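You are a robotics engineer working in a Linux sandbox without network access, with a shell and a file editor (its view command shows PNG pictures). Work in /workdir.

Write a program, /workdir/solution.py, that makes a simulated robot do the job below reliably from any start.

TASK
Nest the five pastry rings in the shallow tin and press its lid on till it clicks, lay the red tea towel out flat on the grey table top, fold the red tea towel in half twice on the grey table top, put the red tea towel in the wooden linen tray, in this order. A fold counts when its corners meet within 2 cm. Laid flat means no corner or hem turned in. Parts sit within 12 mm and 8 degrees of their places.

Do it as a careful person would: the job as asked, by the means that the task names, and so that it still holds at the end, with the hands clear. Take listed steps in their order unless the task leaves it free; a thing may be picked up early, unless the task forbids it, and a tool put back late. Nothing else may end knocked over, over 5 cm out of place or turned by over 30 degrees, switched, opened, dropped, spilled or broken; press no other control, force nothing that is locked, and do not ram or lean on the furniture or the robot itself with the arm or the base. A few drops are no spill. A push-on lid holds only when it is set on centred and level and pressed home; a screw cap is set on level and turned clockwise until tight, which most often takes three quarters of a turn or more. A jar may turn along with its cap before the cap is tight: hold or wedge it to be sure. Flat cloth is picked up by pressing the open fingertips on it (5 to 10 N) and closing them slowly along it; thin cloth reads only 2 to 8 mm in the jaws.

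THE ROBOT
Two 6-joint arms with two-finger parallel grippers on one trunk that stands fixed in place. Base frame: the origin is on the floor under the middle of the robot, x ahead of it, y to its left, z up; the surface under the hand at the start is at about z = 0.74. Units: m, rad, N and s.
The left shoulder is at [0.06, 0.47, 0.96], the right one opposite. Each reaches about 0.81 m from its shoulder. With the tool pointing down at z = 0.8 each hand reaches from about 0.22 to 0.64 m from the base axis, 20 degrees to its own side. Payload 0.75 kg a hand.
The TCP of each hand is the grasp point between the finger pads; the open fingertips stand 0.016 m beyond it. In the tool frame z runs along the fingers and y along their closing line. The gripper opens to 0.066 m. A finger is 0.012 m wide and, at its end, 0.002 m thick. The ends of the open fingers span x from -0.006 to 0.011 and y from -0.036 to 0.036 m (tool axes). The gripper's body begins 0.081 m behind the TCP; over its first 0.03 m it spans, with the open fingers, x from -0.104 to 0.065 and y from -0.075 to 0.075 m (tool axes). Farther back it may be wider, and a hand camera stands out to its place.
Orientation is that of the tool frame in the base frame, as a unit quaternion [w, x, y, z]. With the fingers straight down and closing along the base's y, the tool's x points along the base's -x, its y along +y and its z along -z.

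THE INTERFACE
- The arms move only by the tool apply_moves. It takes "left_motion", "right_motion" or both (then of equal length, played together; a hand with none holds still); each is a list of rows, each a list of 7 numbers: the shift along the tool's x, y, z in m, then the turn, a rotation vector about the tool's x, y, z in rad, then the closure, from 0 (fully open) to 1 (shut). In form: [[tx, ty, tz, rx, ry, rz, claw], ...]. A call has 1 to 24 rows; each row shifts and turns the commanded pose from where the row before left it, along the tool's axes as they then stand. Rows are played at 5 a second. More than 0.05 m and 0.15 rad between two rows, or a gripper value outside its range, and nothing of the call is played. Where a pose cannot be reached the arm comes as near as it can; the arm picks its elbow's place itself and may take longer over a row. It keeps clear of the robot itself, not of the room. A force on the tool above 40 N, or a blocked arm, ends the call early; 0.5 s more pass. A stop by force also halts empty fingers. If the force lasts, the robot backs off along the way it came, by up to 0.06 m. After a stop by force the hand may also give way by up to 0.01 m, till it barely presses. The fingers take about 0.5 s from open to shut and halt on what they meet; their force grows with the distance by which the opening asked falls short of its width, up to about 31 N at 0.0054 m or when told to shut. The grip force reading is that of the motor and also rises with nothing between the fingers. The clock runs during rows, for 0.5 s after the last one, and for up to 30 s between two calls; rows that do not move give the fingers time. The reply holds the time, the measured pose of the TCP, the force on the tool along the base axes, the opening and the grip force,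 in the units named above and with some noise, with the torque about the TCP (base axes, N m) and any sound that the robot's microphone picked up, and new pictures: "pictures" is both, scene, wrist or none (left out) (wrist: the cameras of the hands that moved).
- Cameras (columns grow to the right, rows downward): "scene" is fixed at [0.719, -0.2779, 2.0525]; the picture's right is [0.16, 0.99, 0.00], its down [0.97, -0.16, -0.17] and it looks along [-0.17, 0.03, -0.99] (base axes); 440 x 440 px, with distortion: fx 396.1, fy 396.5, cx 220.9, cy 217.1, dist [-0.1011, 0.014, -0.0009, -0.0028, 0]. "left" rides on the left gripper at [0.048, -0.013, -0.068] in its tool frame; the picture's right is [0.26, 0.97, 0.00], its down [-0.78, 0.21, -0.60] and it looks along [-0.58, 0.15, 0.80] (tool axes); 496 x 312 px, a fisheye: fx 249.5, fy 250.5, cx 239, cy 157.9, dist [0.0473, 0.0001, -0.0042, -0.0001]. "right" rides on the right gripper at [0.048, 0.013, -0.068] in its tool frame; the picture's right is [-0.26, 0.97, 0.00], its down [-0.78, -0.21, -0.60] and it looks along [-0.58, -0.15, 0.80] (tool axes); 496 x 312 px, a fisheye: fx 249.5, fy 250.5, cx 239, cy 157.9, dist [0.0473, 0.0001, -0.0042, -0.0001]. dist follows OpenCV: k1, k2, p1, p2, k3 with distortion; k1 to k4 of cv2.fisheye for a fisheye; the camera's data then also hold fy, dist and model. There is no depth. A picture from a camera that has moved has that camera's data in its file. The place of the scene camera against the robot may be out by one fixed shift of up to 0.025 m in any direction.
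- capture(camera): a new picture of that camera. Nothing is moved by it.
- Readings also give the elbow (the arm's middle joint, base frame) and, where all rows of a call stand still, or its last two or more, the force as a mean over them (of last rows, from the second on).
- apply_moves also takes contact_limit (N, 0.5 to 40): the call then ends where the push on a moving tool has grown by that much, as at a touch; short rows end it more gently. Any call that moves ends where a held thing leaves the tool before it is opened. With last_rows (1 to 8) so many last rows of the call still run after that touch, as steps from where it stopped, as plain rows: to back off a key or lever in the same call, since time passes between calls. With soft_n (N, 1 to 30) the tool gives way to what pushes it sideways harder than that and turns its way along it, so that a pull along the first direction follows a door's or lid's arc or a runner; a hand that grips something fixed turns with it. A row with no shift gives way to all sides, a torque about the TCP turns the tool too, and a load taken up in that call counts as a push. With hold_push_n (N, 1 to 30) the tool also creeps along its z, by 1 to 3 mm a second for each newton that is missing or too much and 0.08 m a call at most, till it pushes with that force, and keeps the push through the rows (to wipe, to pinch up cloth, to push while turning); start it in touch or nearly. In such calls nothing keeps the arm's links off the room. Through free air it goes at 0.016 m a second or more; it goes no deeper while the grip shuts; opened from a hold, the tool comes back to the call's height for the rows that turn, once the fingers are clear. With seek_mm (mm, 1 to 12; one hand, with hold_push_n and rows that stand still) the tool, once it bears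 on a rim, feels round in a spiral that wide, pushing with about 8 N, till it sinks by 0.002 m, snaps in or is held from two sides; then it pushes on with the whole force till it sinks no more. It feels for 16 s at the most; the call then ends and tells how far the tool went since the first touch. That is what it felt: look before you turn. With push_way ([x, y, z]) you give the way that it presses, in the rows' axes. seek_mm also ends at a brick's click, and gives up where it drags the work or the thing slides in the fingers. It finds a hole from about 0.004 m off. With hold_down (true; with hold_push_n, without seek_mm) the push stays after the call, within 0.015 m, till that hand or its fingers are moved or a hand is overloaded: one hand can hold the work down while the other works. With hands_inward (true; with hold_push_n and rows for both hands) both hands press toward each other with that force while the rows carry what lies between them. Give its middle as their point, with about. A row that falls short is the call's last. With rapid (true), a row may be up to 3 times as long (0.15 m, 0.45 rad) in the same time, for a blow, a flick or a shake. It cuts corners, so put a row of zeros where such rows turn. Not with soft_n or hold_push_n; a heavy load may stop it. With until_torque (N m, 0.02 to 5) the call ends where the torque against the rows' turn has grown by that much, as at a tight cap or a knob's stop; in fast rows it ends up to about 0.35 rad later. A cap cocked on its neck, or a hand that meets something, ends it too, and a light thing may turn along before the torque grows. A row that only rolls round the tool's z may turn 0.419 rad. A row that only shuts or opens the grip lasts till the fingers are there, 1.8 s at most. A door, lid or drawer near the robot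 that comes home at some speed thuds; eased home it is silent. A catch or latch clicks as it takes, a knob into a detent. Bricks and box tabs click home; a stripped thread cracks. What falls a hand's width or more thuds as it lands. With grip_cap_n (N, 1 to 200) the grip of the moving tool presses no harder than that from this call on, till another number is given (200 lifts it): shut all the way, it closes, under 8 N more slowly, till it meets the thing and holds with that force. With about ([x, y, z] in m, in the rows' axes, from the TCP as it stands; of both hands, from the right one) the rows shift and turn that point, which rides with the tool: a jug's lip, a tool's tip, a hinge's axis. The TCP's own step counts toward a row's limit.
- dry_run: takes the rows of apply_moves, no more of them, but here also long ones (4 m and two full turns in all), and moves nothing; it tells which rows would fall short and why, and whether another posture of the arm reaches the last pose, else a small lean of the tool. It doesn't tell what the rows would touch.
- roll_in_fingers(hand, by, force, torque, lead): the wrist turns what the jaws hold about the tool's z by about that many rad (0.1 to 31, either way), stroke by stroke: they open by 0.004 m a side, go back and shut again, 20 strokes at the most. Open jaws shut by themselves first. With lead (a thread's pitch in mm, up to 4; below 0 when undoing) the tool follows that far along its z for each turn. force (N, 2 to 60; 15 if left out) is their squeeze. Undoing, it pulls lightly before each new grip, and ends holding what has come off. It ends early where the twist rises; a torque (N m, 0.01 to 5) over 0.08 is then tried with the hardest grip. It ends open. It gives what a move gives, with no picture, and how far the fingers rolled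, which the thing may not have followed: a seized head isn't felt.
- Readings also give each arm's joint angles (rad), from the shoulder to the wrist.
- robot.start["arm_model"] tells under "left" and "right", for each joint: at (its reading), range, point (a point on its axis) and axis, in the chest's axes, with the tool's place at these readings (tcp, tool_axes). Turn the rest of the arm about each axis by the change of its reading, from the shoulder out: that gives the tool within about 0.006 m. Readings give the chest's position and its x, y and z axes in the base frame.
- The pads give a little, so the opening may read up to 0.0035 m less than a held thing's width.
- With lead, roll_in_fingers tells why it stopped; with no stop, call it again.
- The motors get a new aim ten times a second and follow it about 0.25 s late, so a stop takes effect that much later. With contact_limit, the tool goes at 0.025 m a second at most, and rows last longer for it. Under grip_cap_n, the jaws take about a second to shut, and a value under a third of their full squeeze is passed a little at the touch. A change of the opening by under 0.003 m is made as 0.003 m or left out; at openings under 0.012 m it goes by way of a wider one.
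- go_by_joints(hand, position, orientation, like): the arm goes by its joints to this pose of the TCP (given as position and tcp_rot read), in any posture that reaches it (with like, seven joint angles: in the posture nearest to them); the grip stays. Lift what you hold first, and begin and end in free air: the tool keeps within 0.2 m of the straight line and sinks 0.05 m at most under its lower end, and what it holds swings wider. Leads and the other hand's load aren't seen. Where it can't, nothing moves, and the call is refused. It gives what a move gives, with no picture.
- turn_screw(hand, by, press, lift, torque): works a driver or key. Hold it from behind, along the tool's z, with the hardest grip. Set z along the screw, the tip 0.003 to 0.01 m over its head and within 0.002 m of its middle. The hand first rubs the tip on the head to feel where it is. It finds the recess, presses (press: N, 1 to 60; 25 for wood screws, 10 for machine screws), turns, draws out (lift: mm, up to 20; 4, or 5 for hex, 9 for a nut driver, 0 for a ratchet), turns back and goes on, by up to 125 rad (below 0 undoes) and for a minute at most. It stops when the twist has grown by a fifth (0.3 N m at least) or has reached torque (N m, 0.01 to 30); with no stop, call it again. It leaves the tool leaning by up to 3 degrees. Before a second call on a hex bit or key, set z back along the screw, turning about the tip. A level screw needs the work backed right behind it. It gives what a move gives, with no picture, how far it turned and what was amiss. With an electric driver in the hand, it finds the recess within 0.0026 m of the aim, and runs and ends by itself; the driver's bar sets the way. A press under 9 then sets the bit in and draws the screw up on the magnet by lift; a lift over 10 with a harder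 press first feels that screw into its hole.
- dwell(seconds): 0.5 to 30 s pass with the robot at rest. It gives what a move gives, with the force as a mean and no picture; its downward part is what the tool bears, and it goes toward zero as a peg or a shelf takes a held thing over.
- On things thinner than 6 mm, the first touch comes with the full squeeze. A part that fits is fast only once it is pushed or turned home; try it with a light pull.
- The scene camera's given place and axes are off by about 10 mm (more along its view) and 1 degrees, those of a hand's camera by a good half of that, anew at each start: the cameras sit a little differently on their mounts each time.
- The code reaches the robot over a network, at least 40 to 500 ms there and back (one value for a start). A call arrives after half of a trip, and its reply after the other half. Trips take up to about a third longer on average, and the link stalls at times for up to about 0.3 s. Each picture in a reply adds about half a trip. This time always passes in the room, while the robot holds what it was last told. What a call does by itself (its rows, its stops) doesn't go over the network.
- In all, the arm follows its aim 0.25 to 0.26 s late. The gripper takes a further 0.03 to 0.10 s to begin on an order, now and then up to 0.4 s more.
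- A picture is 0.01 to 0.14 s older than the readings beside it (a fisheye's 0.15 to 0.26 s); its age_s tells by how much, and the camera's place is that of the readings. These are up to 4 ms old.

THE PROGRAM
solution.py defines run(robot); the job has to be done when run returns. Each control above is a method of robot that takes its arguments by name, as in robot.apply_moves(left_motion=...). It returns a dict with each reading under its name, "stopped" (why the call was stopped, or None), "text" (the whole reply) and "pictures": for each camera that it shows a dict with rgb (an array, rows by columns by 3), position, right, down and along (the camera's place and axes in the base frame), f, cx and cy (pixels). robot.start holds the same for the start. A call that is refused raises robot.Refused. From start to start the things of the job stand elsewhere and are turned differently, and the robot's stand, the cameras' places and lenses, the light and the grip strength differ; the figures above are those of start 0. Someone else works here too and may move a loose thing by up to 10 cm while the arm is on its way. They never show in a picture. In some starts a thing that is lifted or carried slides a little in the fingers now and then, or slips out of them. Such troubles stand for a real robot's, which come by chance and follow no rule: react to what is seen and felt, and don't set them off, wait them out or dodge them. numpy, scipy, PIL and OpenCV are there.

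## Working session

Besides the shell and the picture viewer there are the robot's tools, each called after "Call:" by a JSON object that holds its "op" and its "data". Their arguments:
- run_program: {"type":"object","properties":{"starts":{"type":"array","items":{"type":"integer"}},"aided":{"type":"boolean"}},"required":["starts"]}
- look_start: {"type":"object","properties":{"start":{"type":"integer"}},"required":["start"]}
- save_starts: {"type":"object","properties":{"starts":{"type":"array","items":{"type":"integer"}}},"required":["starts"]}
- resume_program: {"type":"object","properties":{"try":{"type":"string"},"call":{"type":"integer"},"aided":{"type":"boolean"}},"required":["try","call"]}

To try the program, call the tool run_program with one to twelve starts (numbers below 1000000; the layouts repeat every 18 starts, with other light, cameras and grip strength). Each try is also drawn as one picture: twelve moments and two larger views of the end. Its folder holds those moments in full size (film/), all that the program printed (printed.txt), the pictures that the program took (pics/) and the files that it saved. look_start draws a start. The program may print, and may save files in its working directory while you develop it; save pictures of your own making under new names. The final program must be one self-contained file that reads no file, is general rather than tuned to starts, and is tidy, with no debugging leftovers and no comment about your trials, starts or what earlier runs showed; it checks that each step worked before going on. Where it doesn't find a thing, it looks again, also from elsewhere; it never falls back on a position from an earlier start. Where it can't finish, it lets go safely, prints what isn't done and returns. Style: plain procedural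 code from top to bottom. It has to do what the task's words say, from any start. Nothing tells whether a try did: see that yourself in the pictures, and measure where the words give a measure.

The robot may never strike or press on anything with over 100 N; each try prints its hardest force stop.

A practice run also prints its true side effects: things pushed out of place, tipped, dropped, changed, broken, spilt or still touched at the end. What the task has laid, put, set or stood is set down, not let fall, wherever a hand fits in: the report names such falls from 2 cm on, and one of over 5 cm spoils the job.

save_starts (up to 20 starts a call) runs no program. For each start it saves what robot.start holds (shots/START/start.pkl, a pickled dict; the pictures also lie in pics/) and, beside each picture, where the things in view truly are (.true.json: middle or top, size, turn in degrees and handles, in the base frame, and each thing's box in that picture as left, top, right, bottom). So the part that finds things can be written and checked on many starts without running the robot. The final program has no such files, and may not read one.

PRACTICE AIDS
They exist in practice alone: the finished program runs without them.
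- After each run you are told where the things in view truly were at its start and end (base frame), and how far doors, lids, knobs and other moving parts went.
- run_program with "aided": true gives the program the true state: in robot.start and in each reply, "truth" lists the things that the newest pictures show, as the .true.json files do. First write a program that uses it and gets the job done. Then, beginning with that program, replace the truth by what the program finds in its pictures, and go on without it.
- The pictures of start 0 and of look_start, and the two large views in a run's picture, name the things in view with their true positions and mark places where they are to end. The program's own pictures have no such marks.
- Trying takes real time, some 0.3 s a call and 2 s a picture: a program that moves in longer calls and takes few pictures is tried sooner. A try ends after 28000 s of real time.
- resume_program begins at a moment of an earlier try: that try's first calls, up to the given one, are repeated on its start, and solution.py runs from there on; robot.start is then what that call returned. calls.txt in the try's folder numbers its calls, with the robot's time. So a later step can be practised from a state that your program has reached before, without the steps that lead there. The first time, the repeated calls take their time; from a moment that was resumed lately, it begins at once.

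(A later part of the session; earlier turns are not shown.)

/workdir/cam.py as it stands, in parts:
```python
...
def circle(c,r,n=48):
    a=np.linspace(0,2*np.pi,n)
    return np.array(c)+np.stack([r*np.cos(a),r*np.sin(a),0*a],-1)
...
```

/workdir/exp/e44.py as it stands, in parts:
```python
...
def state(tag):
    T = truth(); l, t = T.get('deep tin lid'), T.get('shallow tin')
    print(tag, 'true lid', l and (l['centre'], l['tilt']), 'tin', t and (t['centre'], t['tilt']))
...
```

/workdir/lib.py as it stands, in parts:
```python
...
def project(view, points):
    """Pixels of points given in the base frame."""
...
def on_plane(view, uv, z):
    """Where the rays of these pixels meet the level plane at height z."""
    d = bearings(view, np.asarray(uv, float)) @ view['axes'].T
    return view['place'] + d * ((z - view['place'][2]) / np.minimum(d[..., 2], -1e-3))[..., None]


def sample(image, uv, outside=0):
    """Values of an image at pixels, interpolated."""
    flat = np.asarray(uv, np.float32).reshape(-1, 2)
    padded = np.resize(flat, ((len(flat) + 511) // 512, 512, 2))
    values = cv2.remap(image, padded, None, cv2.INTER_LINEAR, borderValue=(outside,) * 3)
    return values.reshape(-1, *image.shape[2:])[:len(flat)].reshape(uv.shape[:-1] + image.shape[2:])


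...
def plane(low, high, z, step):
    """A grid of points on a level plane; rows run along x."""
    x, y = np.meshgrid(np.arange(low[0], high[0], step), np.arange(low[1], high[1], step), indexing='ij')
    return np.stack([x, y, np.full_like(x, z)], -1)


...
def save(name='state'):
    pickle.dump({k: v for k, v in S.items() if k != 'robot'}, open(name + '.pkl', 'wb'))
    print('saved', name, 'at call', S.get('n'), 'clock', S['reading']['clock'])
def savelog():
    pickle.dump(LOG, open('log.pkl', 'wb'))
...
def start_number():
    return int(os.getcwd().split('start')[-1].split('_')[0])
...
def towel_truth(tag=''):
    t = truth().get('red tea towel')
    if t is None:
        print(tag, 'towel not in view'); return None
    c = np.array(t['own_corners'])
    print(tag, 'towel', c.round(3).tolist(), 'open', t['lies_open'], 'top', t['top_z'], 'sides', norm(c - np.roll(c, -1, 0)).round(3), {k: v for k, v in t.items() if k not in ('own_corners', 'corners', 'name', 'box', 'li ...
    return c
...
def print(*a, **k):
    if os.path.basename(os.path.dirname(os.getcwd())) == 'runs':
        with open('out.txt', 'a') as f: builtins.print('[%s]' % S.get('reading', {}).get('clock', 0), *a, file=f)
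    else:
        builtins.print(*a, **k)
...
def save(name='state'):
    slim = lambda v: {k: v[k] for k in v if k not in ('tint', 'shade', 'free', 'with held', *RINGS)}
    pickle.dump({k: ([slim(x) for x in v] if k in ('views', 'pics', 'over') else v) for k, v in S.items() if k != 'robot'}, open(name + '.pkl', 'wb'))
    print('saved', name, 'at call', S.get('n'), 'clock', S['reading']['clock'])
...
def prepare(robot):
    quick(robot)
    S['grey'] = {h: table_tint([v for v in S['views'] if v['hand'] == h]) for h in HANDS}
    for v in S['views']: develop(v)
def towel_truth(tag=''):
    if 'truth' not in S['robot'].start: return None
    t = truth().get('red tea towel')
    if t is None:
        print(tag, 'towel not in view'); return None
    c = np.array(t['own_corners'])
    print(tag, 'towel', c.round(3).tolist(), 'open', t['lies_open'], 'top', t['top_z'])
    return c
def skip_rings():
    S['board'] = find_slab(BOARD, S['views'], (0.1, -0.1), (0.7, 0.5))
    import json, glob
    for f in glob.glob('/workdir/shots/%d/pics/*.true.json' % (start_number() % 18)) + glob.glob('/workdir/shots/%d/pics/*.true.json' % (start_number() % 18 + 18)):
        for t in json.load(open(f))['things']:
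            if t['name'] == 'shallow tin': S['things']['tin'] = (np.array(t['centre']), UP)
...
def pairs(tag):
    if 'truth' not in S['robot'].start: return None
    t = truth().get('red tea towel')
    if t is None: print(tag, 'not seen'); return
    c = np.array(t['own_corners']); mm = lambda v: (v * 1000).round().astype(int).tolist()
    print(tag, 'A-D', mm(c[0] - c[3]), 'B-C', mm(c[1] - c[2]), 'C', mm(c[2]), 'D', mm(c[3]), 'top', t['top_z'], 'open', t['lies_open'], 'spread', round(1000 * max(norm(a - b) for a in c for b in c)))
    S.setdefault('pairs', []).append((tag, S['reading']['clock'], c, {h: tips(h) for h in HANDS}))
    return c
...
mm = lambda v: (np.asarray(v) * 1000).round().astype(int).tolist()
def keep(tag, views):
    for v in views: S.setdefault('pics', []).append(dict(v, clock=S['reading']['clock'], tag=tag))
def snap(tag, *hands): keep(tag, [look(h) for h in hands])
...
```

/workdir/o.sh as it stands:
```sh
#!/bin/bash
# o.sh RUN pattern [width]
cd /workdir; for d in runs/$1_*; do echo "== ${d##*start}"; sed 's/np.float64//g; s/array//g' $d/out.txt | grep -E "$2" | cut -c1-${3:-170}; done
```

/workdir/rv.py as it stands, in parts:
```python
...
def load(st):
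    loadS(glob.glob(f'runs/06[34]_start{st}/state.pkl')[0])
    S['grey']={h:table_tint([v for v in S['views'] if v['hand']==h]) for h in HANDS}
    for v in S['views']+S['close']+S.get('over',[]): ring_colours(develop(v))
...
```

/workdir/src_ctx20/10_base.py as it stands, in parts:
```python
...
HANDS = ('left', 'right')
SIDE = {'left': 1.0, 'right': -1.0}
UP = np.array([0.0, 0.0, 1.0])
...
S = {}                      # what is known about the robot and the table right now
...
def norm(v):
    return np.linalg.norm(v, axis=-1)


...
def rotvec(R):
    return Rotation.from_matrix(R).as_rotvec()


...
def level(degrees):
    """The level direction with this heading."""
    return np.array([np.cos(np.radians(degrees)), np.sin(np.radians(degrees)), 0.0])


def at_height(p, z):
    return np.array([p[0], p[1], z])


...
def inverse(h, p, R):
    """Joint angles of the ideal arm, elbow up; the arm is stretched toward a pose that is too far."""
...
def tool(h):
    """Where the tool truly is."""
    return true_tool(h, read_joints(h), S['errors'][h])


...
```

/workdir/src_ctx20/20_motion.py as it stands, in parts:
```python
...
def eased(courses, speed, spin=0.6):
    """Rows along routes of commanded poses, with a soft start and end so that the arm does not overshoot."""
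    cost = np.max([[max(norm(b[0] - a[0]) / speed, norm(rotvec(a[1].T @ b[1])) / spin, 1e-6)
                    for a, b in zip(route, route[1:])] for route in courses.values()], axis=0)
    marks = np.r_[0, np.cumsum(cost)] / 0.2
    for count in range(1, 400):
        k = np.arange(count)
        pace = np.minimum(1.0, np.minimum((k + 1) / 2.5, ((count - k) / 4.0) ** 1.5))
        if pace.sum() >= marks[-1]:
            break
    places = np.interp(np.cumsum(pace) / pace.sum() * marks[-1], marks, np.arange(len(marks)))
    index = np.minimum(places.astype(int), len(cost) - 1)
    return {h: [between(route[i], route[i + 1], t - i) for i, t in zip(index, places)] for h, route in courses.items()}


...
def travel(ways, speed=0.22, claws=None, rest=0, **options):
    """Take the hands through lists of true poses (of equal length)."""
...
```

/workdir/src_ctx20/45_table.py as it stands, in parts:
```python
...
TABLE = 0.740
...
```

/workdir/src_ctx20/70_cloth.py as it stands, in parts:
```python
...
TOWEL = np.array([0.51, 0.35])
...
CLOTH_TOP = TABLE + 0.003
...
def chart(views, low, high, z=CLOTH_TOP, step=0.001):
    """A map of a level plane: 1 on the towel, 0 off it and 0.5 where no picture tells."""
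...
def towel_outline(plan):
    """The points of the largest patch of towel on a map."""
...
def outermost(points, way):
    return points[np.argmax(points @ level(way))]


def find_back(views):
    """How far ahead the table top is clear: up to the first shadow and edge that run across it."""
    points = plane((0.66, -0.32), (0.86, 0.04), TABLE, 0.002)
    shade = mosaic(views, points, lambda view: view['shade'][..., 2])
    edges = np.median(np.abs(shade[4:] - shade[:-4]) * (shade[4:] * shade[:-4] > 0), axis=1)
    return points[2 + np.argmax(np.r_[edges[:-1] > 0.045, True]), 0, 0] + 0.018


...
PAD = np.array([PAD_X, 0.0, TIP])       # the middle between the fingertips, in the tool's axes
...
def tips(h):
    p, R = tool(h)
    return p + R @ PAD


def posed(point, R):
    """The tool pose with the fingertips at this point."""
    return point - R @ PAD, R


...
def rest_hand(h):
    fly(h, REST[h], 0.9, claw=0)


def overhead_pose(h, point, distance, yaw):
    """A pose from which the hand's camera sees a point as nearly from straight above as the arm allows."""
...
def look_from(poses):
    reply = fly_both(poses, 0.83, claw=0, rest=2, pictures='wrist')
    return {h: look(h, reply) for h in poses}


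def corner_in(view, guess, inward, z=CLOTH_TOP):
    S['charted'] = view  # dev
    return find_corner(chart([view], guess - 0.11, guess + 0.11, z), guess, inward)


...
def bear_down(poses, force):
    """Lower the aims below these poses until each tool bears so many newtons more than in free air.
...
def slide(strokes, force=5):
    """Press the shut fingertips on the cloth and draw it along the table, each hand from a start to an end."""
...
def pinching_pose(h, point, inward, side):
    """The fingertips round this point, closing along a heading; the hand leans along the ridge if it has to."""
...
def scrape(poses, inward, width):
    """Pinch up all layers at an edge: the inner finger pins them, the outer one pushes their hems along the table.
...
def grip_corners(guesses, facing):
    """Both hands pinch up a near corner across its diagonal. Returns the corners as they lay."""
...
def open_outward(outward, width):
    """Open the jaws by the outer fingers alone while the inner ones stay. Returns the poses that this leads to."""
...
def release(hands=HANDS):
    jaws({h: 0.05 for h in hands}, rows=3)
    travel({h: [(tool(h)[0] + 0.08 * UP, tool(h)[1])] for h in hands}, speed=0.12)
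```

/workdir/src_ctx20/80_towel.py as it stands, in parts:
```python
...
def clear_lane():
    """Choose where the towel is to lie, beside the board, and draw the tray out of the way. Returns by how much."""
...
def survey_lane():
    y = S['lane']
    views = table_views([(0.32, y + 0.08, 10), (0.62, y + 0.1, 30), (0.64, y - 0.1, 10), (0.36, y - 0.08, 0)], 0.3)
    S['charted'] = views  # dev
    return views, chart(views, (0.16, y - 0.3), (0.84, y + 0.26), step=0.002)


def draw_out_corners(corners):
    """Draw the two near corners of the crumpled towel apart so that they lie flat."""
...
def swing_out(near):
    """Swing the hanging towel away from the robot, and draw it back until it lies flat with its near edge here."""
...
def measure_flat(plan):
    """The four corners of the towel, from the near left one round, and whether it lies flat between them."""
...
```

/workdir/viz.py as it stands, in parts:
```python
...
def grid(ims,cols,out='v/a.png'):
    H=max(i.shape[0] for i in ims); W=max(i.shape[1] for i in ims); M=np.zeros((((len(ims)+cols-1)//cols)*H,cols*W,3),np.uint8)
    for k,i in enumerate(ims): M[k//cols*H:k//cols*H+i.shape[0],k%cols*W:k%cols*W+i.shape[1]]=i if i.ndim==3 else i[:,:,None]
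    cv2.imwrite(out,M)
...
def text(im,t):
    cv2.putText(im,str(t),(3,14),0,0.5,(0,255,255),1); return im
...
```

```bash
cd /workdir && python3 - <<'E'
import re
def sub(f,a,b):
    s=open(f).read(); assert s.count(a)==1,(f,a,s.count(a)); open(f,'w').write(s.replace(a,b))
sub('src/20_motion.py','''    cost = np.max([[max(norm(b[0] - a[0]) / speed, norm(rotvec(a[1].T @ b[1])) / spin, 1e-6)
                    for a, b in zip(route, route[1:])] for route in courses.values()], axis=0)
''','''    cost = np.max([[max(norm(b[0] - a[0]) / speed, norm(rotvec(a[1].T @ b[1])) / spin,
                        abs(inverse(h, *b)[2] - inverse(h, *a)[2]) / spin, 1e-6)
                    for a, b in zip(route, route[1:])] for h, route in courses.items()], axis=0)
''')
sub('src/70_cloth.py',"claw=0, rest=2, pictures='wrist')","claw=0, rest=3, pictures='wrist')")
sub('src/70_cloth.py','''def find_back(views):''','''def blunt(outline, inward, step):
    """Whether the corner that opens this way is cut off, as it is with its tip tucked under."""
    depths = [outline @ level(inward + turn) for turn in (-20, -10, 0, 10, 20)]
    return max(np.sum(depth < depth.min() + 0.012) for depth in depths) * step ** 2 > 0.00061


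def find_back(views):''')
E
cat > exp/e77.py <<'E'
def force_tuck():
    h = 'right'; out = level(-135)
    p, R = tool(h)
    bear_down({h: (at_height(p, TABLE + 0.018), R)}, 3)
    open_outward({g: level(135 * SIDE[g]) for g in HANDS}, 0.05)
    p, R = tool(h)
    travel({g: [(tool(g)[0] + 0.05 * UP, tool(g)[1])] for g in HANDS}, speed=0.1)
    pin = p + R @ PAD - 0.025 * out
    slide({h: (at_height(pin - 0.02 * out, CLOTH_TOP), at_height(pin + 0.02 * out, CLOTH_TOP))})
def report(tag):
    c = towel_truth(tag)
    return c
def close_up(guess, tag):
    S['tag'] = tag
    view = look_from({'right': overhead_pose('right', guess + 0.03 * level(45), 0.21, 0)})['right']
    keep(tag, [view]); pairs(tag)
    plan = chart([view], guess - 0.12, guess + 0.12, step=0.002)
    labels, count = ndimage.label(plan['cloth'] > 0.6)
    outline = plan['points'][labels == 1 + np.bincount(labels.ravel())[1:].argmax()]
    depth = outline @ level(45)
    edge = outline[depth < depth.min() + 0.008].mean(0) - 0.004 * level(45)
    print(tag, 'blunt', blunt(outline, 45, 0.002), 'edge', mm(edge))
    return edge, view
def untuck(h, edge, inward, variant):
    way, width = level(inward), 0.044
    middle = edge + (0.033 + width / 2) * way
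    held = scrape({h: pinching_pose(h, middle, inward, -90 * np.sign(inward))}, {h: way}, width)
    pairs('pinched')
    R, start = tool(h)[1], at_height(tips(h), TABLE)
    marks = [[(0.0, 0.068), (0.0, 0.068), (0.012, 0.05), (0.04, 0.022), (0.06, 0.008)],
             [(-0.035, 0.085), (-0.035, 0.085), (-0.02, 0.058), (0.015, 0.025), (0.045, 0.008)]][variant]
    travel({h: [posed(start + a * way + z * UP, R) for a, z in marks[:1]]}, speed=0.1, rest=5)
    pairs('lifted'); snap('lifted', h)
    travel({h: [posed(start + a * way + z * UP, R) for a, z in marks[2:]]}, speed=0.06)
    pairs('trailed')
    release([h])
    return start + (marks[-1][0] - 0.065) * way + 0.003 * UP
def run(robot):
    prepare(robot); S['limit'] = 300; S['pics'] = []; variant = start_number() % 2
    try:
        skip_rings(); rest_hand('left'); drawn = clear_lane()
        S['tag'] = 'flatten'
        views, plan = survey_lane()
        near = np.clip(find_back(views) - TOWEL[0] - 0.035, 0.215, 0.25)
        outline = towel_outline(plan)
        corners = {h: outermost(outline, 135 * SIDE[h]) for h in HANDS}
        draw_out_corners(corners)
        grip_corners({h: (corners[h], -45 * SIDE[h], 0) for h in HANDS}, {'left': 45, 'right': -45})
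        swing_out(near)
        force_tuck()
        rest_hand('left')
        home = np.array([near + 0.012, S['lane'] - 0.175, CLOTH_TOP])
        edge, _ = close_up(home, 'tucked')
        guess = untuck('right', edge, 45, variant)
        edge, view = close_up(guess, 'released')
        tip, inward, score = corner_in(view, edge, 45)
        print('tip', mm(tip), inward, score)
        slide({'right': (tip + 0.014 * level(inward), home + 0.014 * level(45))})
        close_up(home, 'drawn')
        _, plan = survey_lane(); towel_truth('flat'); print(measure_flat(plan)[1], [blunt(towel_outline(plan), w, 0.002) for w in (-45, 45, 135, -135)])
        print('DONE')
    except Exception:
        print('Error', traceback.format_exc()[-500:])
    save(); savelog()
E
./build.sh exp/e77.py
```

```text
(no output)
```

Call:
{"op": "run_program", "data": {"starts": [36,38,39,41,43,44,45,46,47,48,51,52], "aided": true}}

```text
start 36: the program ran to its end; ended at 208 s after 105 calls; force stops 0; side effects: linen tray was pushed out of place; picture: runs/126_start36/film.png
truly, at the start (base frame, m): shallow tin middle [0.339, 0.064, 0.759], turned 12.0 degrees; purple pastry ring middle [0.43, 0.159, 0.767], turned 83.0 degrees; blue pastry ring middle [0.223, 0.054, 0.767], turned -85.0 degrees; green pastry ring middle [0.226, 0.109, 0.767], turned 100.0 degrees; yellow pastry ring middle [0.298, 0.187, 0.767], turned 65.0 degrees; red pastry ring middle [0.439, 0.094, 0.767], turned 114.0 degrees; deep tin lid middle [0.594, 0.084, 0.772], turned 84.0 degrees; red tea towel middle [0.387, -0.171, 0.757], its own corners [[0.265, -0.097, 0.77], [0.3, -0.291, 0.741], [0.528, -0.259, 0.755], [0.511, -0.104, 0.741]], 25% lying open; grey table top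 top [0.548, -0.173, 0.74], turned -90.0 degrees; linen tray top [0.399, -0.49, 0.746], turned -100.0 degrees; pastry board middle [0.311, 0.111, 0.746], turned -85.0 degrees; wooden linen tray middle [0.399, -0.49, 0.757], turned -100.0 degrees; wooden coaster middle [0.548, 0.128, 0.744], turned -83.0 degrees
truly, at the end (base frame, m): shallow tin middle [0.339, 0.064, 0.759], turned 12.0 degrees; purple pastry ring middle [0.43, 0.159, 0.767], turned 83.0 degrees; blue pastry ring middle [0.223, 0.054, 0.767], turned -85.0 degrees; green pastry ring middle [0.226, 0.109, 0.767], turned 100.0 degrees; yellow pastry ring middle [0.298, 0.187, 0.767], turned 65.0 degrees; red pastry ring middle [0.439, 0.094, 0.767], turned 114.0 degrees; deep tin lid middle [0.594, 0.084, 0.772], turned 84.0 degrees; red tea towel middle [0.46, -0.217, 0.742], its own corners [[0.209, -0.05, 0.758], [0.252, -0.35, 0.746], [0.696, -0.409, 0.746], [0.717, -0.058, 0.742]], 94% lying open; grey table top top [0.548, -0.173, 0.74], turned -90.0 degrees; linen tray top [0.392, -0.587, 0.746], turned -95.0 degrees; pastry board middle [0.311, 0.111, 0.746], turned -85.0 degrees; blue washing tub middle [0.536, 0.331, 0.772], turned -89.0 degrees; wooden coaster middle [0.548, 0.128, 0.744], turned -83.0 degrees; wooden linen tray middle [0.392, -0.587, 0.757], turned -95.0 degrees

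start 38: the program ran to its end; ended at 195 s after 99 calls; force stops 0; side effects: linen tray was pushed out of place; picture: runs/126_start38/film.png
truly, at the start (base frame, m): shallow tin middle [0.259, 0.143, 0.759], turned 101.0 degrees; purple pastry ring middle [0.431, 0.162, 0.767], turned -24.0 degrees; blue pastry ring middle [0.413, 0.212, 0.767], turned 146.0 degrees; green pastry ring middle [0.266, 0.226, 0.767], turned 68.0 degrees; yellow pastry ring middle [0.345, 0.186, 0.767], turned -91.0 degrees; red pastry ring middle [0.366, 0.052, 0.767], turned 147.0 degrees; deep tin lid middle [0.546, 0.066, 0.773], turned -76.0 degrees; red tea towel middle [0.387, -0.171, 0.757], its own corners [[0.265, -0.097, 0.77], [0.3, -0.291, 0.741], [0.528, -0.259, 0.755], [0.511, -0.104, 0.741]], 25% lying open; grey table top top [0.548, -0.173, 0.74], turned -90.0 degrees; linen tray top [0.385, -0.451, 0.746], turned -92.0 degrees; pastry board middle [0.339, 0.131, 0.746], turned -91.0 degrees; wooden coaster middle [0.554, 0.122, 0.744], turned -100.0 degrees; wooden linen tray middle [0.385, -0.451, 0.757], turned -92.0 degrees; blue washing tub middle [0.568, 0.342, 0.772], turned -90.0 degrees
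truly, at the end (base frame, m): shallow tin middle [0.259, 0.143, 0.759], turned 101.0 degrees; purple pastry ring middle [0.431, 0.162, 0.767], turned -24.0 degrees; blue pastry ring middle [0.413, 0.212, 0.767], turned 146.0 degrees; green pastry ring middle [0.266, 0.226, 0.767], turned 68.0 degrees; yellow pastry ring middle [0.345, 0.186, 0.767], turned -91.0 degrees; red pastry ring middle [0.366, 0.052, 0.767], turned 147.0 degrees; deep tin lid middle [0.546, 0.066, 0.773], turned -76.0 degrees; red tea towel middle [0.439, -0.203, 0.742], its own corners [[0.165, -0.051, 0.741], [0.256, -0.339, 0.741], [0.702, -0.359, 0.746], [0.673, -0.011, 0.741]], 98% lying open; grey table top top [0.548, -0.173, 0.74], turned -90.0 degrees; linen tray top [0.384, -0.534, 0.746], turned -90.0 degrees; pastry board middle [0.339, 0.131, 0.746], turned -91.0 degrees; blue washing tub middle [0.568, 0.342, 0.772], turned -90.0 degrees; wooden coaster middle [0.554, 0.122, 0.744], turned -100.0 degrees; wooden linen tray middle [0.384, -0.534, 0.757], turned -90.0 degrees

start 39: the program ran to its end; ended at 225 s after 101 calls; force stops 0; side effects: linen tray was pushed out of place; picture: runs/126_start39/film.png
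truly, at the start (base frame, m): shallow tin middle [0.328, 0.092, 0.759], turned -90.0 degrees; purple pastry ring middle [0.382, 0.162, 0.767], turned -27.0 degrees; blue pastry ring middle [0.212, 0.119, 0.767], turned -48.0 degrees; green pastry ring middle [0.258, 0.227, 0.767], turned -80.0 degrees; yellow pastry ring middle [0.219, 0.047, 0.767], turned -6.0 degrees; red pastry ring middle [0.341, 0.226, 0.767], turned 83.0 degrees; deep tin lid middle [0.55, 0.166, 0.773], turned -95.0 degrees; red tea towel middle [0.387, -0.171, 0.757], its own corners [[0.265, -0.097, 0.77], [0.3, -0.291, 0.741], [0.526, -0.248, 0.761], [0.511, -0.104, 0.741]], 24% lying open; grey table top top [0.548, -0.173, 0.74], turned -90.0 degrees; linen tray top [0.4, -0.418, 0.746], turned -78.0 degrees; pastry board middle [0.328, 0.137, 0.746], turned -90.0 degrees; wooden linen tray middle [0.4, -0.418, 0.757], turned -78.0 degrees; wooden coaster middle [0.588, 0.133, 0.744], turned -73.0 degrees; blue washing tub middle [0.568, 0.342, 0.772], turned -90.0 degrees
truly, at the end (base frame, m): shallow tin middle [0.328, 0.092, 0.759], turned -90.0 degrees; purple pastry ring middle [0.382, 0.162, 0.767], turned -27.0 degrees; blue pastry ring middle [0.212, 0.119, 0.767], turned -48.0 degrees; green pastry ring middle [0.258, 0.227, 0.767], turned -80.0 degrees; yellow pastry ring middle [0.211, 0.056, 0.767], turned -8.0 degrees; red pastry ring middle [0.341, 0.226, 0.767], turned 83.0 degrees; deep tin lid middle [0.55, 0.166, 0.773], turned -95.0 degrees; red tea towel middle [0.411, -0.224, 0.742], its own corners [[0.143, -0.073, 0.738], [0.234, -0.329, 0.747], [0.664, -0.393, 0.741], [0.65, -0.042, 0.741]], 92% lying open; grey table top top [0.548, -0.173, 0.74],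 turned -90.0 degrees; linen tray top [0.417, -0.554, 0.746], turned -83.0 degrees; pastry board middle [0.328, 0.137, 0.746], turned -90.0 degrees; blue washing tub middle [0.568, 0.342, 0.772], turned -90.0 degrees; wooden coaster middle [0.588, 0.133, 0.744], turned -73.0 degrees; wooden linen tray middle [0.417, -0.554, 0.757], turned -83.0 degrees

start 41: the program ran to its end; ended at 203 s after 104 calls; force stops 0; side effects: linen tray was pushed out of place; picture: runs/126_start41/film.png
truly, at the start (base frame, m): shallow tin middle [0.338, 0.166, 0.759], turned -108.0 degrees; purple pastry ring middle [0.456, 0.371, 0.752], turned 179.0 degrees; blue pastry ring middle [0.243, 0.141, 0.761], turned 46.0 degrees; green pastry ring middle [0.257, 0.271, 0.767], turned -37.0 degrees; yellow pastry ring middle [0.371, 0.332, 0.767], turned -79.0 degrees; red pastry ring middle [0.486, 0.227, 0.767], turned -75.0 degrees; deep tin lid middle [0.625, 0.229, 0.771], turned 159.0 degrees; red tea towel middle [0.437, -0.071, 0.757], its own corners [[0.315, 0.003, 0.77], [0.35, -0.191, 0.741], [0.578, -0.159, 0.755], [0.561, -0.004, 0.741]], 25% lying open; grey table top top [0.598, -0.073, 0.74], turned -90.0 degrees; linen tray top [0.438, -0.357, 0.746], turned -74.0 degrees; pastry board middle [0.376, 0.244, 0.746], turned -92.0 degrees; wooden coaster middle [0.585, 0.176, 0.744], turned -92.0 degrees; wooden linen tray middle [0.438, -0.357, 0.757], turned -74.0 degrees; blue washing tub middle [0.618, 0.442, 0.772], turned -90.0 degrees
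truly, at the end (base frame, m): shallow tin middle [0.338, 0.166, 0.759], turned -108.0 degrees; purple pastry ring middle [0.456, 0.371, 0.752], turned 179.0 degrees; blue pastry ring middle [0.243, 0.141, 0.761], turned 46.0 degrees; green pastry ring middle [0.257, 0.271, 0.767], turned -37.0 degrees; yellow pastry ring middle [0.371, 0.332, 0.767], turned -79.0 degrees; red pastry ring middle [0.486, 0.227, 0.767], turned -75.0 degrees; deep tin lid middle [0.625, 0.229, 0.771], turned 159.0 degrees; red tea towel middle [0.444, -0.145, 0.743], its own corners [[0.187, -0.011, 0.716], [0.258, -0.263, 0.752], [0.699, -0.306, 0.741], [0.676, 0.047, 0.741]], 91% lying open; grey table top top [0.598, -0.073, 0.74], turned -90.0 degrees; linen tray top [0.457, -0.491, 0.746], turned -78.0 degrees; pastry board middle [0.376, 0.244, 0.746], turned -92.0 degrees; wooden coaster middle [0.585, 0.176, 0.744], turned -92.0 degrees; wooden linen tray middle [0.457, -0.491, 0.757], turned -78.0 degrees; blue washing tub middle [0.618, 0.442, 0.772], turned -90.0 degrees

start 43: the program ran to its end; ended at 198 s after 97 calls; force stops 0; side effects: linen tray was pushed out of place; picture: runs/126_start43/film.png
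truly, at the start (base frame, m): shallow tin middle [0.401, 0.094, 0.759], turned -3.0 degrees; purple pastry ring middle [0.465, 0.269, 0.767], turned 14.0 degrees; blue pastry ring middle [0.29, 0.167, 0.767], turned -96.0 degrees; green pastry ring middle [0.25, 0.262, 0.767], turned -18.0 degrees; yellow pastry ring middle [0.323, 0.269, 0.767], turned -131.0 degrees; red pastry ring middle [0.487, 0.156, 0.767], turned 73.0 degrees; deep tin lid middle [0.595, 0.187, 0.775], turned 37.0 degrees; red tea towel middle [0.437, -0.121, 0.757], its own corners [[0.315, -0.047, 0.77], [0.35, -0.241, 0.741], [0.578, -0.209, 0.755], [0.561, -0.054, 0.741]], 25% lying open; grey table top top [0.598, -0.123, 0.74], turned -90.0 degrees; linen tray top [0.422, -0.475, 0.746], turned -81.0 degrees; pastry board middle [0.378, 0.187, 0.746], turned -90.0 degrees; wooden linen tray middle [0.422, -0.475, 0.757], turned -81.0 degrees; wooden coaster middle [0.614, 0.172, 0.744], turned -68.0 degrees
truly, at the end (base frame, m): shallow tin middle [0.401, 0.094, 0.759], turned -3.0 degrees; purple pastry ring middle [0.465, 0.269, 0.767], turned 14.0 degrees; blue pastry ring middle [0.29, 0.167, 0.767], turned -96.0 degrees; green pastry ring middle [0.25, 0.262, 0.767], turned -18.0 degrees; yellow pastry ring middle [0.323, 0.269, 0.767], turned -131.0 degrees; red pastry ring middle [0.487, 0.156, 0.767], turned 73.0 degrees; deep tin lid middle [0.595, 0.187, 0.775], turned 37.0 degrees; red tea towel middle [0.439, -0.215, 0.741], its own corners [[0.184, -0.107, 0.692], [0.287, -0.339, 0.742], [0.718, -0.341, 0.741], [0.645, 0.003, 0.745]], 91% lying open; grey table top top [0.598, -0.123, 0.74], turned -90.0 degrees; linen tray top [0.431, -0.543, 0.746], turned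 -83.0 degrees; pastry board middle [0.378, 0.187, 0.746], turned -90.0 degrees; wooden coaster middle [0.614, 0.172, 0.744], turned -68.0 degrees; wooden linen tray middle [0.431, -0.543, 0.757], turned -83.0 degrees; blue washing tub middle [0.632, 0.391, 0.772], turned -90.0 degrees

start 44: the program ran to its end; ended at 219 s after 100 calls; force stops 0; side effects: linen tray was pushed out of place; picture: runs/126_start44/film.png
truly, at the start (base frame, m): shallow tin middle [0.366, 0.179, 0.759], turned -88.0 degrees; purple pastry ring middle [0.493, 0.307, 0.767], turned 92.0 degrees; blue pastry ring middle [0.278, 0.152, 0.767], turned 23.0 degrees; green pastry ring middle [0.437, 0.336, 0.762], turned 56.0 degrees; yellow pastry ring middle [0.27, 0.272, 0.767], turned -86.0 degrees; red pastry ring middle [0.499, 0.171, 0.767], turned -44.0 degrees; deep tin lid middle [0.632, 0.175, 0.773], turned -2.0 degrees; red tea towel middle [0.437, -0.071, 0.757], its own corners [[0.315, 0.003, 0.77], [0.35, -0.191, 0.741], [0.578, -0.159, 0.755], [0.561, -0.004, 0.741]], 25% lying open; grey table top top [0.598, -0.073, 0.74], turned -90.0 degrees; linen tray top [0.421, -0.427, 0.746], turned -108.0 degrees; pastry board middle [0.364, 0.224, 0.746], turned -88.0 degrees; wooden coaster middle [0.572, 0.179, 0.744], turned -100.0 degrees
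truly, at the end (base frame, m): shallow tin middle [0.366, 0.179, 0.759], turned -88.0 degrees; purple pastry ring middle [0.493, 0.307, 0.767], turned 92.0 degrees; blue pastry ring middle [0.278, 0.152, 0.767], turned 23.0 degrees; green pastry ring middle [0.437, 0.336, 0.762], turned 56.0 degrees; yellow pastry ring middle [0.27, 0.272, 0.767], turned -86.0 degrees; red pastry ring middle [0.499, 0.171, 0.767], turned -44.0 degrees; deep tin lid middle [0.632, 0.175, 0.773], turned -2.0 degrees; red tea towel middle [0.477, -0.113, 0.742], its own corners [[0.214, 0.046, 0.741], [0.296, -0.229, 0.741], [0.732, -0.28, 0.747], [0.717, 0.069, 0.741]], 94% lying open; grey table top top [0.598, -0.073, 0.74], turned -90.0 degrees; linen tray top [0.409, -0.502, 0.746], turned -103.0 degrees; pastry board middle [0.364, 0.224, 0.746], turned -88.0 degrees; wooden coaster middle [0.572, 0.179, 0.744], turned -100.0 degrees; wooden linen tray middle [0.409, -0.502, 0.757], turned -103.0 degrees

start 45: the program ran to its end; ended at 204 s after 106 calls; force stops 0; side effects: none; picture: runs/126_start45/film.png
truly, at the start (base frame, m): shallow tin middle [0.371, 0.085, 0.757], turned -116.0 degrees; purple pastry ring middle [0.408, 0.191, 0.767], turned 13.0 degrees; blue pastry ring middle [0.28, 0.094, 0.767], turned -166.0 degrees; green pastry ring middle [0.308, 0.259, 0.767], turned -14.0 degrees; yellow pastry ring middle [0.332, 0.179, 0.767], turned -163.0 degrees; red pastry ring middle [0.502, 0.132, 0.767], turned 20.0 degrees; deep tin lid middle [0.632, 0.151, 0.772], turned -173.0 degrees; red tea towel middle [0.437, -0.121, 0.757], its own corners [[0.315, -0.047, 0.77], [0.35, -0.241, 0.741], [0.578, -0.209, 0.755], [0.561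, -0.054, 0.741]], 25% lying open; grey table top top [0.598, -0.123, 0.74], turned -90.0 degrees; linen tray top [0.411, -0.522, 0.746], turned -81.0 degrees; wooden linen tray middle [0.411, -0.522, 0.757], turned -81.0 degrees; pastry board middle [0.378, 0.187, 0.746], turned -90.0 degrees
truly, at the end (base frame, m): shallow tin middle [0.371, 0.085, 0.757], turned -116.0 degrees; purple pastry ring middle [0.408, 0.191, 0.767], turned 13.0 degrees; blue pastry ring middle [0.28, 0.094, 0.767], turned -166.0 degrees; green pastry ring middle [0.308, 0.259, 0.767], turned -14.0 degrees; yellow pastry ring middle [0.332, 0.179, 0.767], turned -163.0 degrees; red pastry ring middle [0.502, 0.132, 0.767], turned 20.0 degrees; deep tin lid middle [0.632, 0.151, 0.772], turned -173.0 degrees; red tea towel middle [0.448, -0.198, 0.742], its own corners [[0.19, -0.047, 0.725], [0.265, -0.328, 0.741], [0.696, -0.372, 0.746], [0.689, -0.019, 0.741]], 92% lying open; grey table top top [0.598, -0.123, 0.74], turned -90.0 degrees; linen tray top [0.416, -0.546, 0.746], turned -82.0 degrees; pastry board middle [0.378, 0.187, 0.746], turned -90.0 degrees; blue washing tub middle [0.586, 0.382, 0.772], turned -91.0 degrees; wooden linen tray middle [0.416, -0.546, 0.757], turned -82.0 degrees; wooden coaster middle [0.62, 0.2, 0.744], turned -119.0 degrees

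start 46: the program ran to its end; ended at 191 s after 100 calls; force stops 0; side effects: linen tray was pushed out of place; picture: runs/126_start46/film.png
truly, at the start (base frame, m): shallow tin middle [0.297, 0.083, 0.757], turned -64.0 degrees; purple pastry ring middle [0.306, 0.219, 0.767], turned -155.0 degrees; blue pastry ring middle [0.301, 0.168, 0.767], turned -133.0 degrees; green pastry ring middle [0.281, 0.278, 0.767], turned -109.0 degrees; yellow pastry ring middle [0.389, 0.269, 0.767], turned 112.0 degrees; red pastry ring middle [0.476, 0.136, 0.767], turned -92.0 degrees; deep tin lid middle [0.636, 0.139, 0.773], turned -176.0 degrees; red tea towel middle [0.437, -0.121, 0.757], its own corners [[0.315, -0.048, 0.77], [0.35, -0.241, 0.741], [0.578, -0.209, 0.755], [0.561, -0.054, 0.741]], 25% lying open; grey table top top [0.598, -0.123, 0.74], turned -90.0 degrees; linen tray top [0.455, -0.428, 0.746], turned -114.0 degrees; pastry board middle [0.382, 0.183, 0.746], turned -92.0 degrees; wooden linen tray middle [0.455, -0.428, 0.757], turned -114.0 degrees
truly, at the end (base frame, m): shallow tin middle [0.297, 0.083, 0.757], turned -64.0 degrees; purple pastry ring middle [0.306, 0.219, 0.767], turned -155.0 degrees; blue pastry ring middle [0.301, 0.168, 0.767], turned -133.0 degrees; green pastry ring middle [0.281, 0.278, 0.767], turned -109.0 degrees; yellow pastry ring middle [0.389, 0.269, 0.767], turned 112.0 degrees; red pastry ring middle [0.476, 0.136, 0.767], turned -92.0 degrees; deep tin lid middle [0.636, 0.139, 0.773], turned -176.0 degrees; red tea towel middle [0.494, -0.172, 0.742], its own corners [[0.228, -0.014, 0.741], [0.273, -0.318, 0.741], [0.752, -0.337, 0.745], [0.737, 0.015, 0.741]], 98%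 lying open; grey table top top [0.598, -0.123, 0.74], turned -90.0 degrees; linen tray top [0.43, -0.567, 0.746], turned -103.0 degrees; pastry board middle [0.382, 0.183, 0.746], turned -92.0 degrees; wooden coaster middle [0.61, 0.193, 0.744], turned -71.0 degrees; wooden linen tray middle [0.43, -0.567, 0.757], turned -103.0 degrees; blue washing tub middle [0.645, 0.383, 0.772], turned -92.0 degrees

start 47: the program ran to its end; ended at 203 s after 104 calls; force stops 0; side effects: none; picture: runs/126_start47/film.png
truly, at the start (base frame, m): shallow tin middle [0.332, 0.1, 0.759], turned 13.0 degrees; purple pastry ring middle [0.261, 0.174, 0.767], turned -63.0 degrees; blue pastry ring middle [0.249, 0.092, 0.767], turned -169.0 degrees; green pastry ring middle [0.375, 0.183, 0.767], turned -49.0 degrees; yellow pastry ring middle [0.377, 0.275, 0.762], turned -71.0 degrees; red pastry ring middle [0.484, 0.217, 0.767], turned 163.0 degrees; deep tin lid middle [0.629, 0.218, 0.771], turned -122.0 degrees; red tea towel middle [0.437, -0.121, 0.757], its own corners [[0.315, -0.047, 0.77], [0.35, -0.241, 0.741], [0.578, -0.209, 0.755], [0.561, -0.054, 0.741]], 25% lying open; grey table top top [0.598, -0.123, 0.74], turned -90.0 degrees; linen tray top [0.441, -0.479, 0.746], turned -88.0 degrees; pastry board middle [0.363, 0.165, 0.746], turned -92.0 degrees; wooden linen tray middle [0.441, -0.479, 0.757], turned -88.0 degrees; wooden coaster middle [0.583, 0.167, 0.744], turned -92.0 degrees
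truly, at the end (base frame, m): shallow tin middle [0.332, 0.1, 0.759], turned 13.0 degrees; purple pastry ring middle [0.261, 0.174, 0.767], turned -63.0 degrees; blue pastry ring middle [0.249, 0.092, 0.767], turned -169.0 degrees; green pastry ring middle [0.375, 0.183, 0.767], turned -49.0 degrees; yellow pastry ring middle [0.377, 0.275, 0.762], turned -71.0 degrees; red pastry ring middle [0.484, 0.217, 0.767], turned 163.0 degrees; deep tin lid middle [0.629, 0.218, 0.771], turned -122.0 degrees; red tea towel middle [0.444, -0.179, 0.743], its own corners [[0.177, -0.084, 0.709], [0.302, -0.328, 0.751], [0.709, -0.314, 0.744], [0.656, 0.034, 0.743]], 89% lying open; grey table top top [0.598, -0.123, 0.74], turned -90.0 degrees; pastry board middle [0.363, 0.165, 0.746], turned -92.0 degrees; wooden coaster middle [0.583, 0.167, 0.744], turned -92.0 degrees; wooden linen tray middle [0.443, -0.506, 0.757], turned -88.0 degrees; blue washing tub middle [0.651, 0.38, 0.772], turned -91.0 degrees

start 48: the program ran to its end; ended at 209 s after 102 calls; force stops 0; side effects: none; picture: runs/126_start48/film.png
truly, at the start (base frame, m): shallow tin middle [0.381, 0.109, 0.759], turned 143.0 degrees; purple pastry ring middle [0.295, 0.259, 0.767], turned -95.0 degrees; blue pastry ring middle [0.294, 0.105, 0.767], turned 61.0 degrees; green pastry ring middle [0.239, 0.279, 0.763], turned -2.0 degrees; yellow pastry ring middle [0.378, 0.242, 0.767], turned 103.0 degrees; red pastry ring middle [0.262, 0.198, 0.767], turned 162.0 degrees; deep tin lid middle [0.567, 0.167, 0.775], turned -17.0 degrees; red tea towel middle [0.437, -0.121, 0.757], its own corners [[0.315, -0.047, 0.77], [0.35, -0.241, 0.741], [0.578, -0.209, 0.755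], [0.561, -0.054, 0.741]], 25% lying open; grey table top top [0.598, -0.123, 0.74], turned -90.0 degrees; linen tray top [0.424, -0.471, 0.746], turned -84.0 degrees; pastry board middle [0.357, 0.174, 0.746], turned -94.0 degrees; wooden linen tray middle [0.424, -0.471, 0.757], turned -84.0 degrees; wooden coaster middle [0.59, 0.167, 0.744], turned -114.0 degrees
truly, at the end (base frame, m): shallow tin middle [0.381, 0.109, 0.759], turned 143.0 degrees; purple pastry ring middle [0.295, 0.259, 0.767], turned -95.0 degrees; blue pastry ring middle [0.294, 0.105, 0.767], turned 61.0 degrees; green pastry ring middle [0.239, 0.279, 0.763], turned -2.0 degrees; yellow pastry ring middle [0.378, 0.242, 0.767], turned 103.0 degrees; red pastry ring middle [0.262, 0.198, 0.767], turned 162.0 degrees; deep tin lid middle [0.567, 0.167, 0.775], turned -17.0 degrees; red tea towel middle [0.476, -0.151, 0.742], its own corners [[0.206, 0.003, 0.741], [0.279, -0.283, 0.749], [0.729, -0.319, 0.746], [0.717, 0.033, 0.744]], 94% lying open; grey table top top [0.598, -0.123, 0.74], turned -90.0 degrees; linen tray top [0.43, -0.521, 0.746], turned -85.0 degrees; pastry board middle [0.357, 0.174, 0.746], turned -94.0 degrees; wooden coaster middle [0.59, 0.167, 0.744], turned -114.0 degrees; wooden linen tray middle [0.43, -0.521, 0.757], turned -85.0 degrees; blue washing tub middle [0.605, 0.388, 0.772], turned -92.0 degrees

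start 51: the program ran to its end; ended at 194 s after 100 calls; force stops 0; side effects: linen tray was pushed out of place; picture: runs/126_start51/film.png
truly, at the start (base frame, m): shallow tin middle [0.456, 0.101, 0.759], turned 179.0 degrees; purple pastry ring middle [0.363, 0.207, 0.767], turned -46.0 degrees; blue pastry ring middle [0.27, 0.276, 0.767], turned -2.0 degrees; green pastry ring middle [0.26, 0.215, 0.767], turned 21.0 degrees; yellow pastry ring middle [0.406, 0.297, 0.763], turned -48.0 degrees; red pastry ring middle [0.496, 0.221, 0.767], turned -50.0 degrees; deep tin lid middle [0.637, 0.161, 0.772], turned -2.0 degrees; red tea towel middle [0.437, -0.121, 0.757], its own corners [[0.315, -0.047, 0.77], [0.35, -0.241, 0.741], [0.578, -0.209, 0.755], [0.561, -0.054, 0.741]], 25% lying open; grey table top top [0.598, -0.123, 0.74], turned -90.0 degrees; linen tray top [0.446, -0.436, 0.746], turned -113.0 degrees; wooden linen tray middle [0.446, -0.436, 0.757], turned -113.0 degrees
truly, at the end (base frame, m): shallow tin middle [0.456, 0.101, 0.759], turned 179.0 degrees; purple pastry ring middle [0.363, 0.207, 0.767], turned -46.0 degrees; blue pastry ring middle [0.27, 0.276, 0.767], turned -2.0 degrees; green pastry ring middle [0.26, 0.215, 0.767], turned 21.0 degrees; yellow pastry ring middle [0.406, 0.297, 0.763], turned -48.0 degrees; red pastry ring middle [0.496, 0.221, 0.767], turned -50.0 degrees; deep tin lid middle [0.637, 0.161, 0.772], turned -2.0 degrees; red tea towel middle [0.442, -0.186, 0.742], its own corners [[0.17, -0.063, 0.711], [0.294, -0.292, 0.744], [0.709, -0.331, 0.741], [0.661, 0.02, 0.741]], 91% lying open; grey table top top [0.598, -0.123, 0.74], turned -90.0 degrees; pastry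 board middle [0.378, 0.187, 0.746], turned -90.0 degrees; wooden coaster middle [0.608, 0.219, 0.744], turned -109.0 degrees; wooden linen tray middle [0.431, -0.549, 0.757], turned -105.0 degrees; blue washing tub middle [0.633, 0.384, 0.772], turned -91.0 degrees

start 52: the program ran to its end; ended at 208 s after 102 calls; force stops 0; side effects: linen tray was pushed out of place; picture: runs/126_start52/film.png
truly, at the start (base frame, m): shallow tin middle [0.333, 0.114, 0.759], turned -31.0 degrees; purple pastry ring middle [0.502, 0.229, 0.767], turned 110.0 degrees; blue pastry ring middle [0.247, 0.171, 0.767], turned 131.0 degrees; green pastry ring middle [0.288, 0.285, 0.762], turned -79.0 degrees; yellow pastry ring middle [0.371, 0.253, 0.767], turned -59.0 degrees; red pastry ring middle [0.43, 0.143, 0.767], turned 97.0 degrees; deep tin lid middle [0.596, 0.162, 0.774], turned 77.0 degrees; red tea towel middle [0.437, -0.121, 0.757], its own corners [[0.315, -0.047, 0.77], [0.35, -0.241, 0.741], [0.578, -0.209, 0.755], [0.561, -0.054, 0.741]], 25% lying open; grey table top top [0.598, -0.123, 0.74], turned -90.0 degrees; linen tray top [0.458, -0.398, 0.746], turned -73.0 degrees; pastry board middle [0.368, 0.168, 0.746], turned -95.0 degrees; wooden coaster middle [0.635, 0.17, 0.744], turned -125.0 degrees
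truly, at the end (base frame, m): shallow tin middle [0.333, 0.114, 0.759], turned -31.0 degrees; purple pastry ring middle [0.502, 0.229, 0.767], turned 110.0 degrees; blue pastry ring middle [0.247, 0.171, 0.767], turned 131.0 degrees; green pastry ring middle [0.288, 0.285, 0.762], turned -79.0 degrees; yellow pastry ring middle [0.371, 0.253, 0.767], turned -59.0 degrees; red pastry ring middle [0.43, 0.143, 0.767], turned 97.0 degrees; deep tin lid middle [0.596, 0.162, 0.774], turned 77.0 degrees; red tea towel middle [0.442, -0.197, 0.741], its own corners [[0.184, -0.069, 0.708], [0.287, -0.306, 0.741], [0.712, -0.338, 0.743], [0.663, 0.008, 0.741]], 92% lying open; grey table top top [0.598, -0.123, 0.74], turned -90.0 degrees; linen tray top [0.48, -0.543, 0.746], turned -81.0 degrees; pastry board middle [0.368, 0.168, 0.746], turned -95.0 degrees; wooden coaster middle [0.635, 0.17, 0.744], turned -125.0 degrees; wooden linen tray middle [0.48, -0.543, 0.757], turned -81.0 degrees; blue washing tub middle [0.636, 0.382, 0.772], turned -94.0 degrees
```

```bash
cd /workdir; cat > t152.py <<'E'
import sys,glob,pickle
from lib import *
from viz import *
ims=[]
for d in sorted(glob.glob('runs/%s_start*'%sys.argv[1]))[int(sys.argv[2]):int(sys.argv[3])]:
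    st=pickle.load(open(d+'/state.pkl','rb'))
    for tag in sys.argv[4].split(','):
        m=[p for p in st['pics'] if p['tag']==tag]
        if not m: ims.append(np.zeros((270,270,3),np.uint8)); continue
        v=m[-1]; c=min(st['pairs'],key=lambda q:abs(q[1]-v['clock']))[2]
        o=c[1]; size=0.09; step=size*2/270; mid=o+0.04*level(45)
        G=plane(mid-size,mid+size-1e-9,0.745,step)[:270,:270]; im=np.ascontiguousarray(sample(v['rgb'],project(v,G))[::-1,::-1,::-1])
        q=on_plane(v,project(v,o),0.745); px=tuple(int(x) for x in (269-((q[:2]-G[0,0,:2])/step))[::-1]); cv2.circle(im,px,3,(255,255,0),-1)
        ims.append(text(im,'%s %s z%d'%(d[-2:],tag,1000*o[2])))
grid(ims,int(sys.argv[5]))
E
python3 t152.py 126 0 12 tucked,released,drawn 6; ./o.sh 126 'Error|Trouble' 200
```

```text
== 36
== 38
== 39
== 41
== 43
== 44
== 45
== 46
== 47
== 48
== 51
== 52
```

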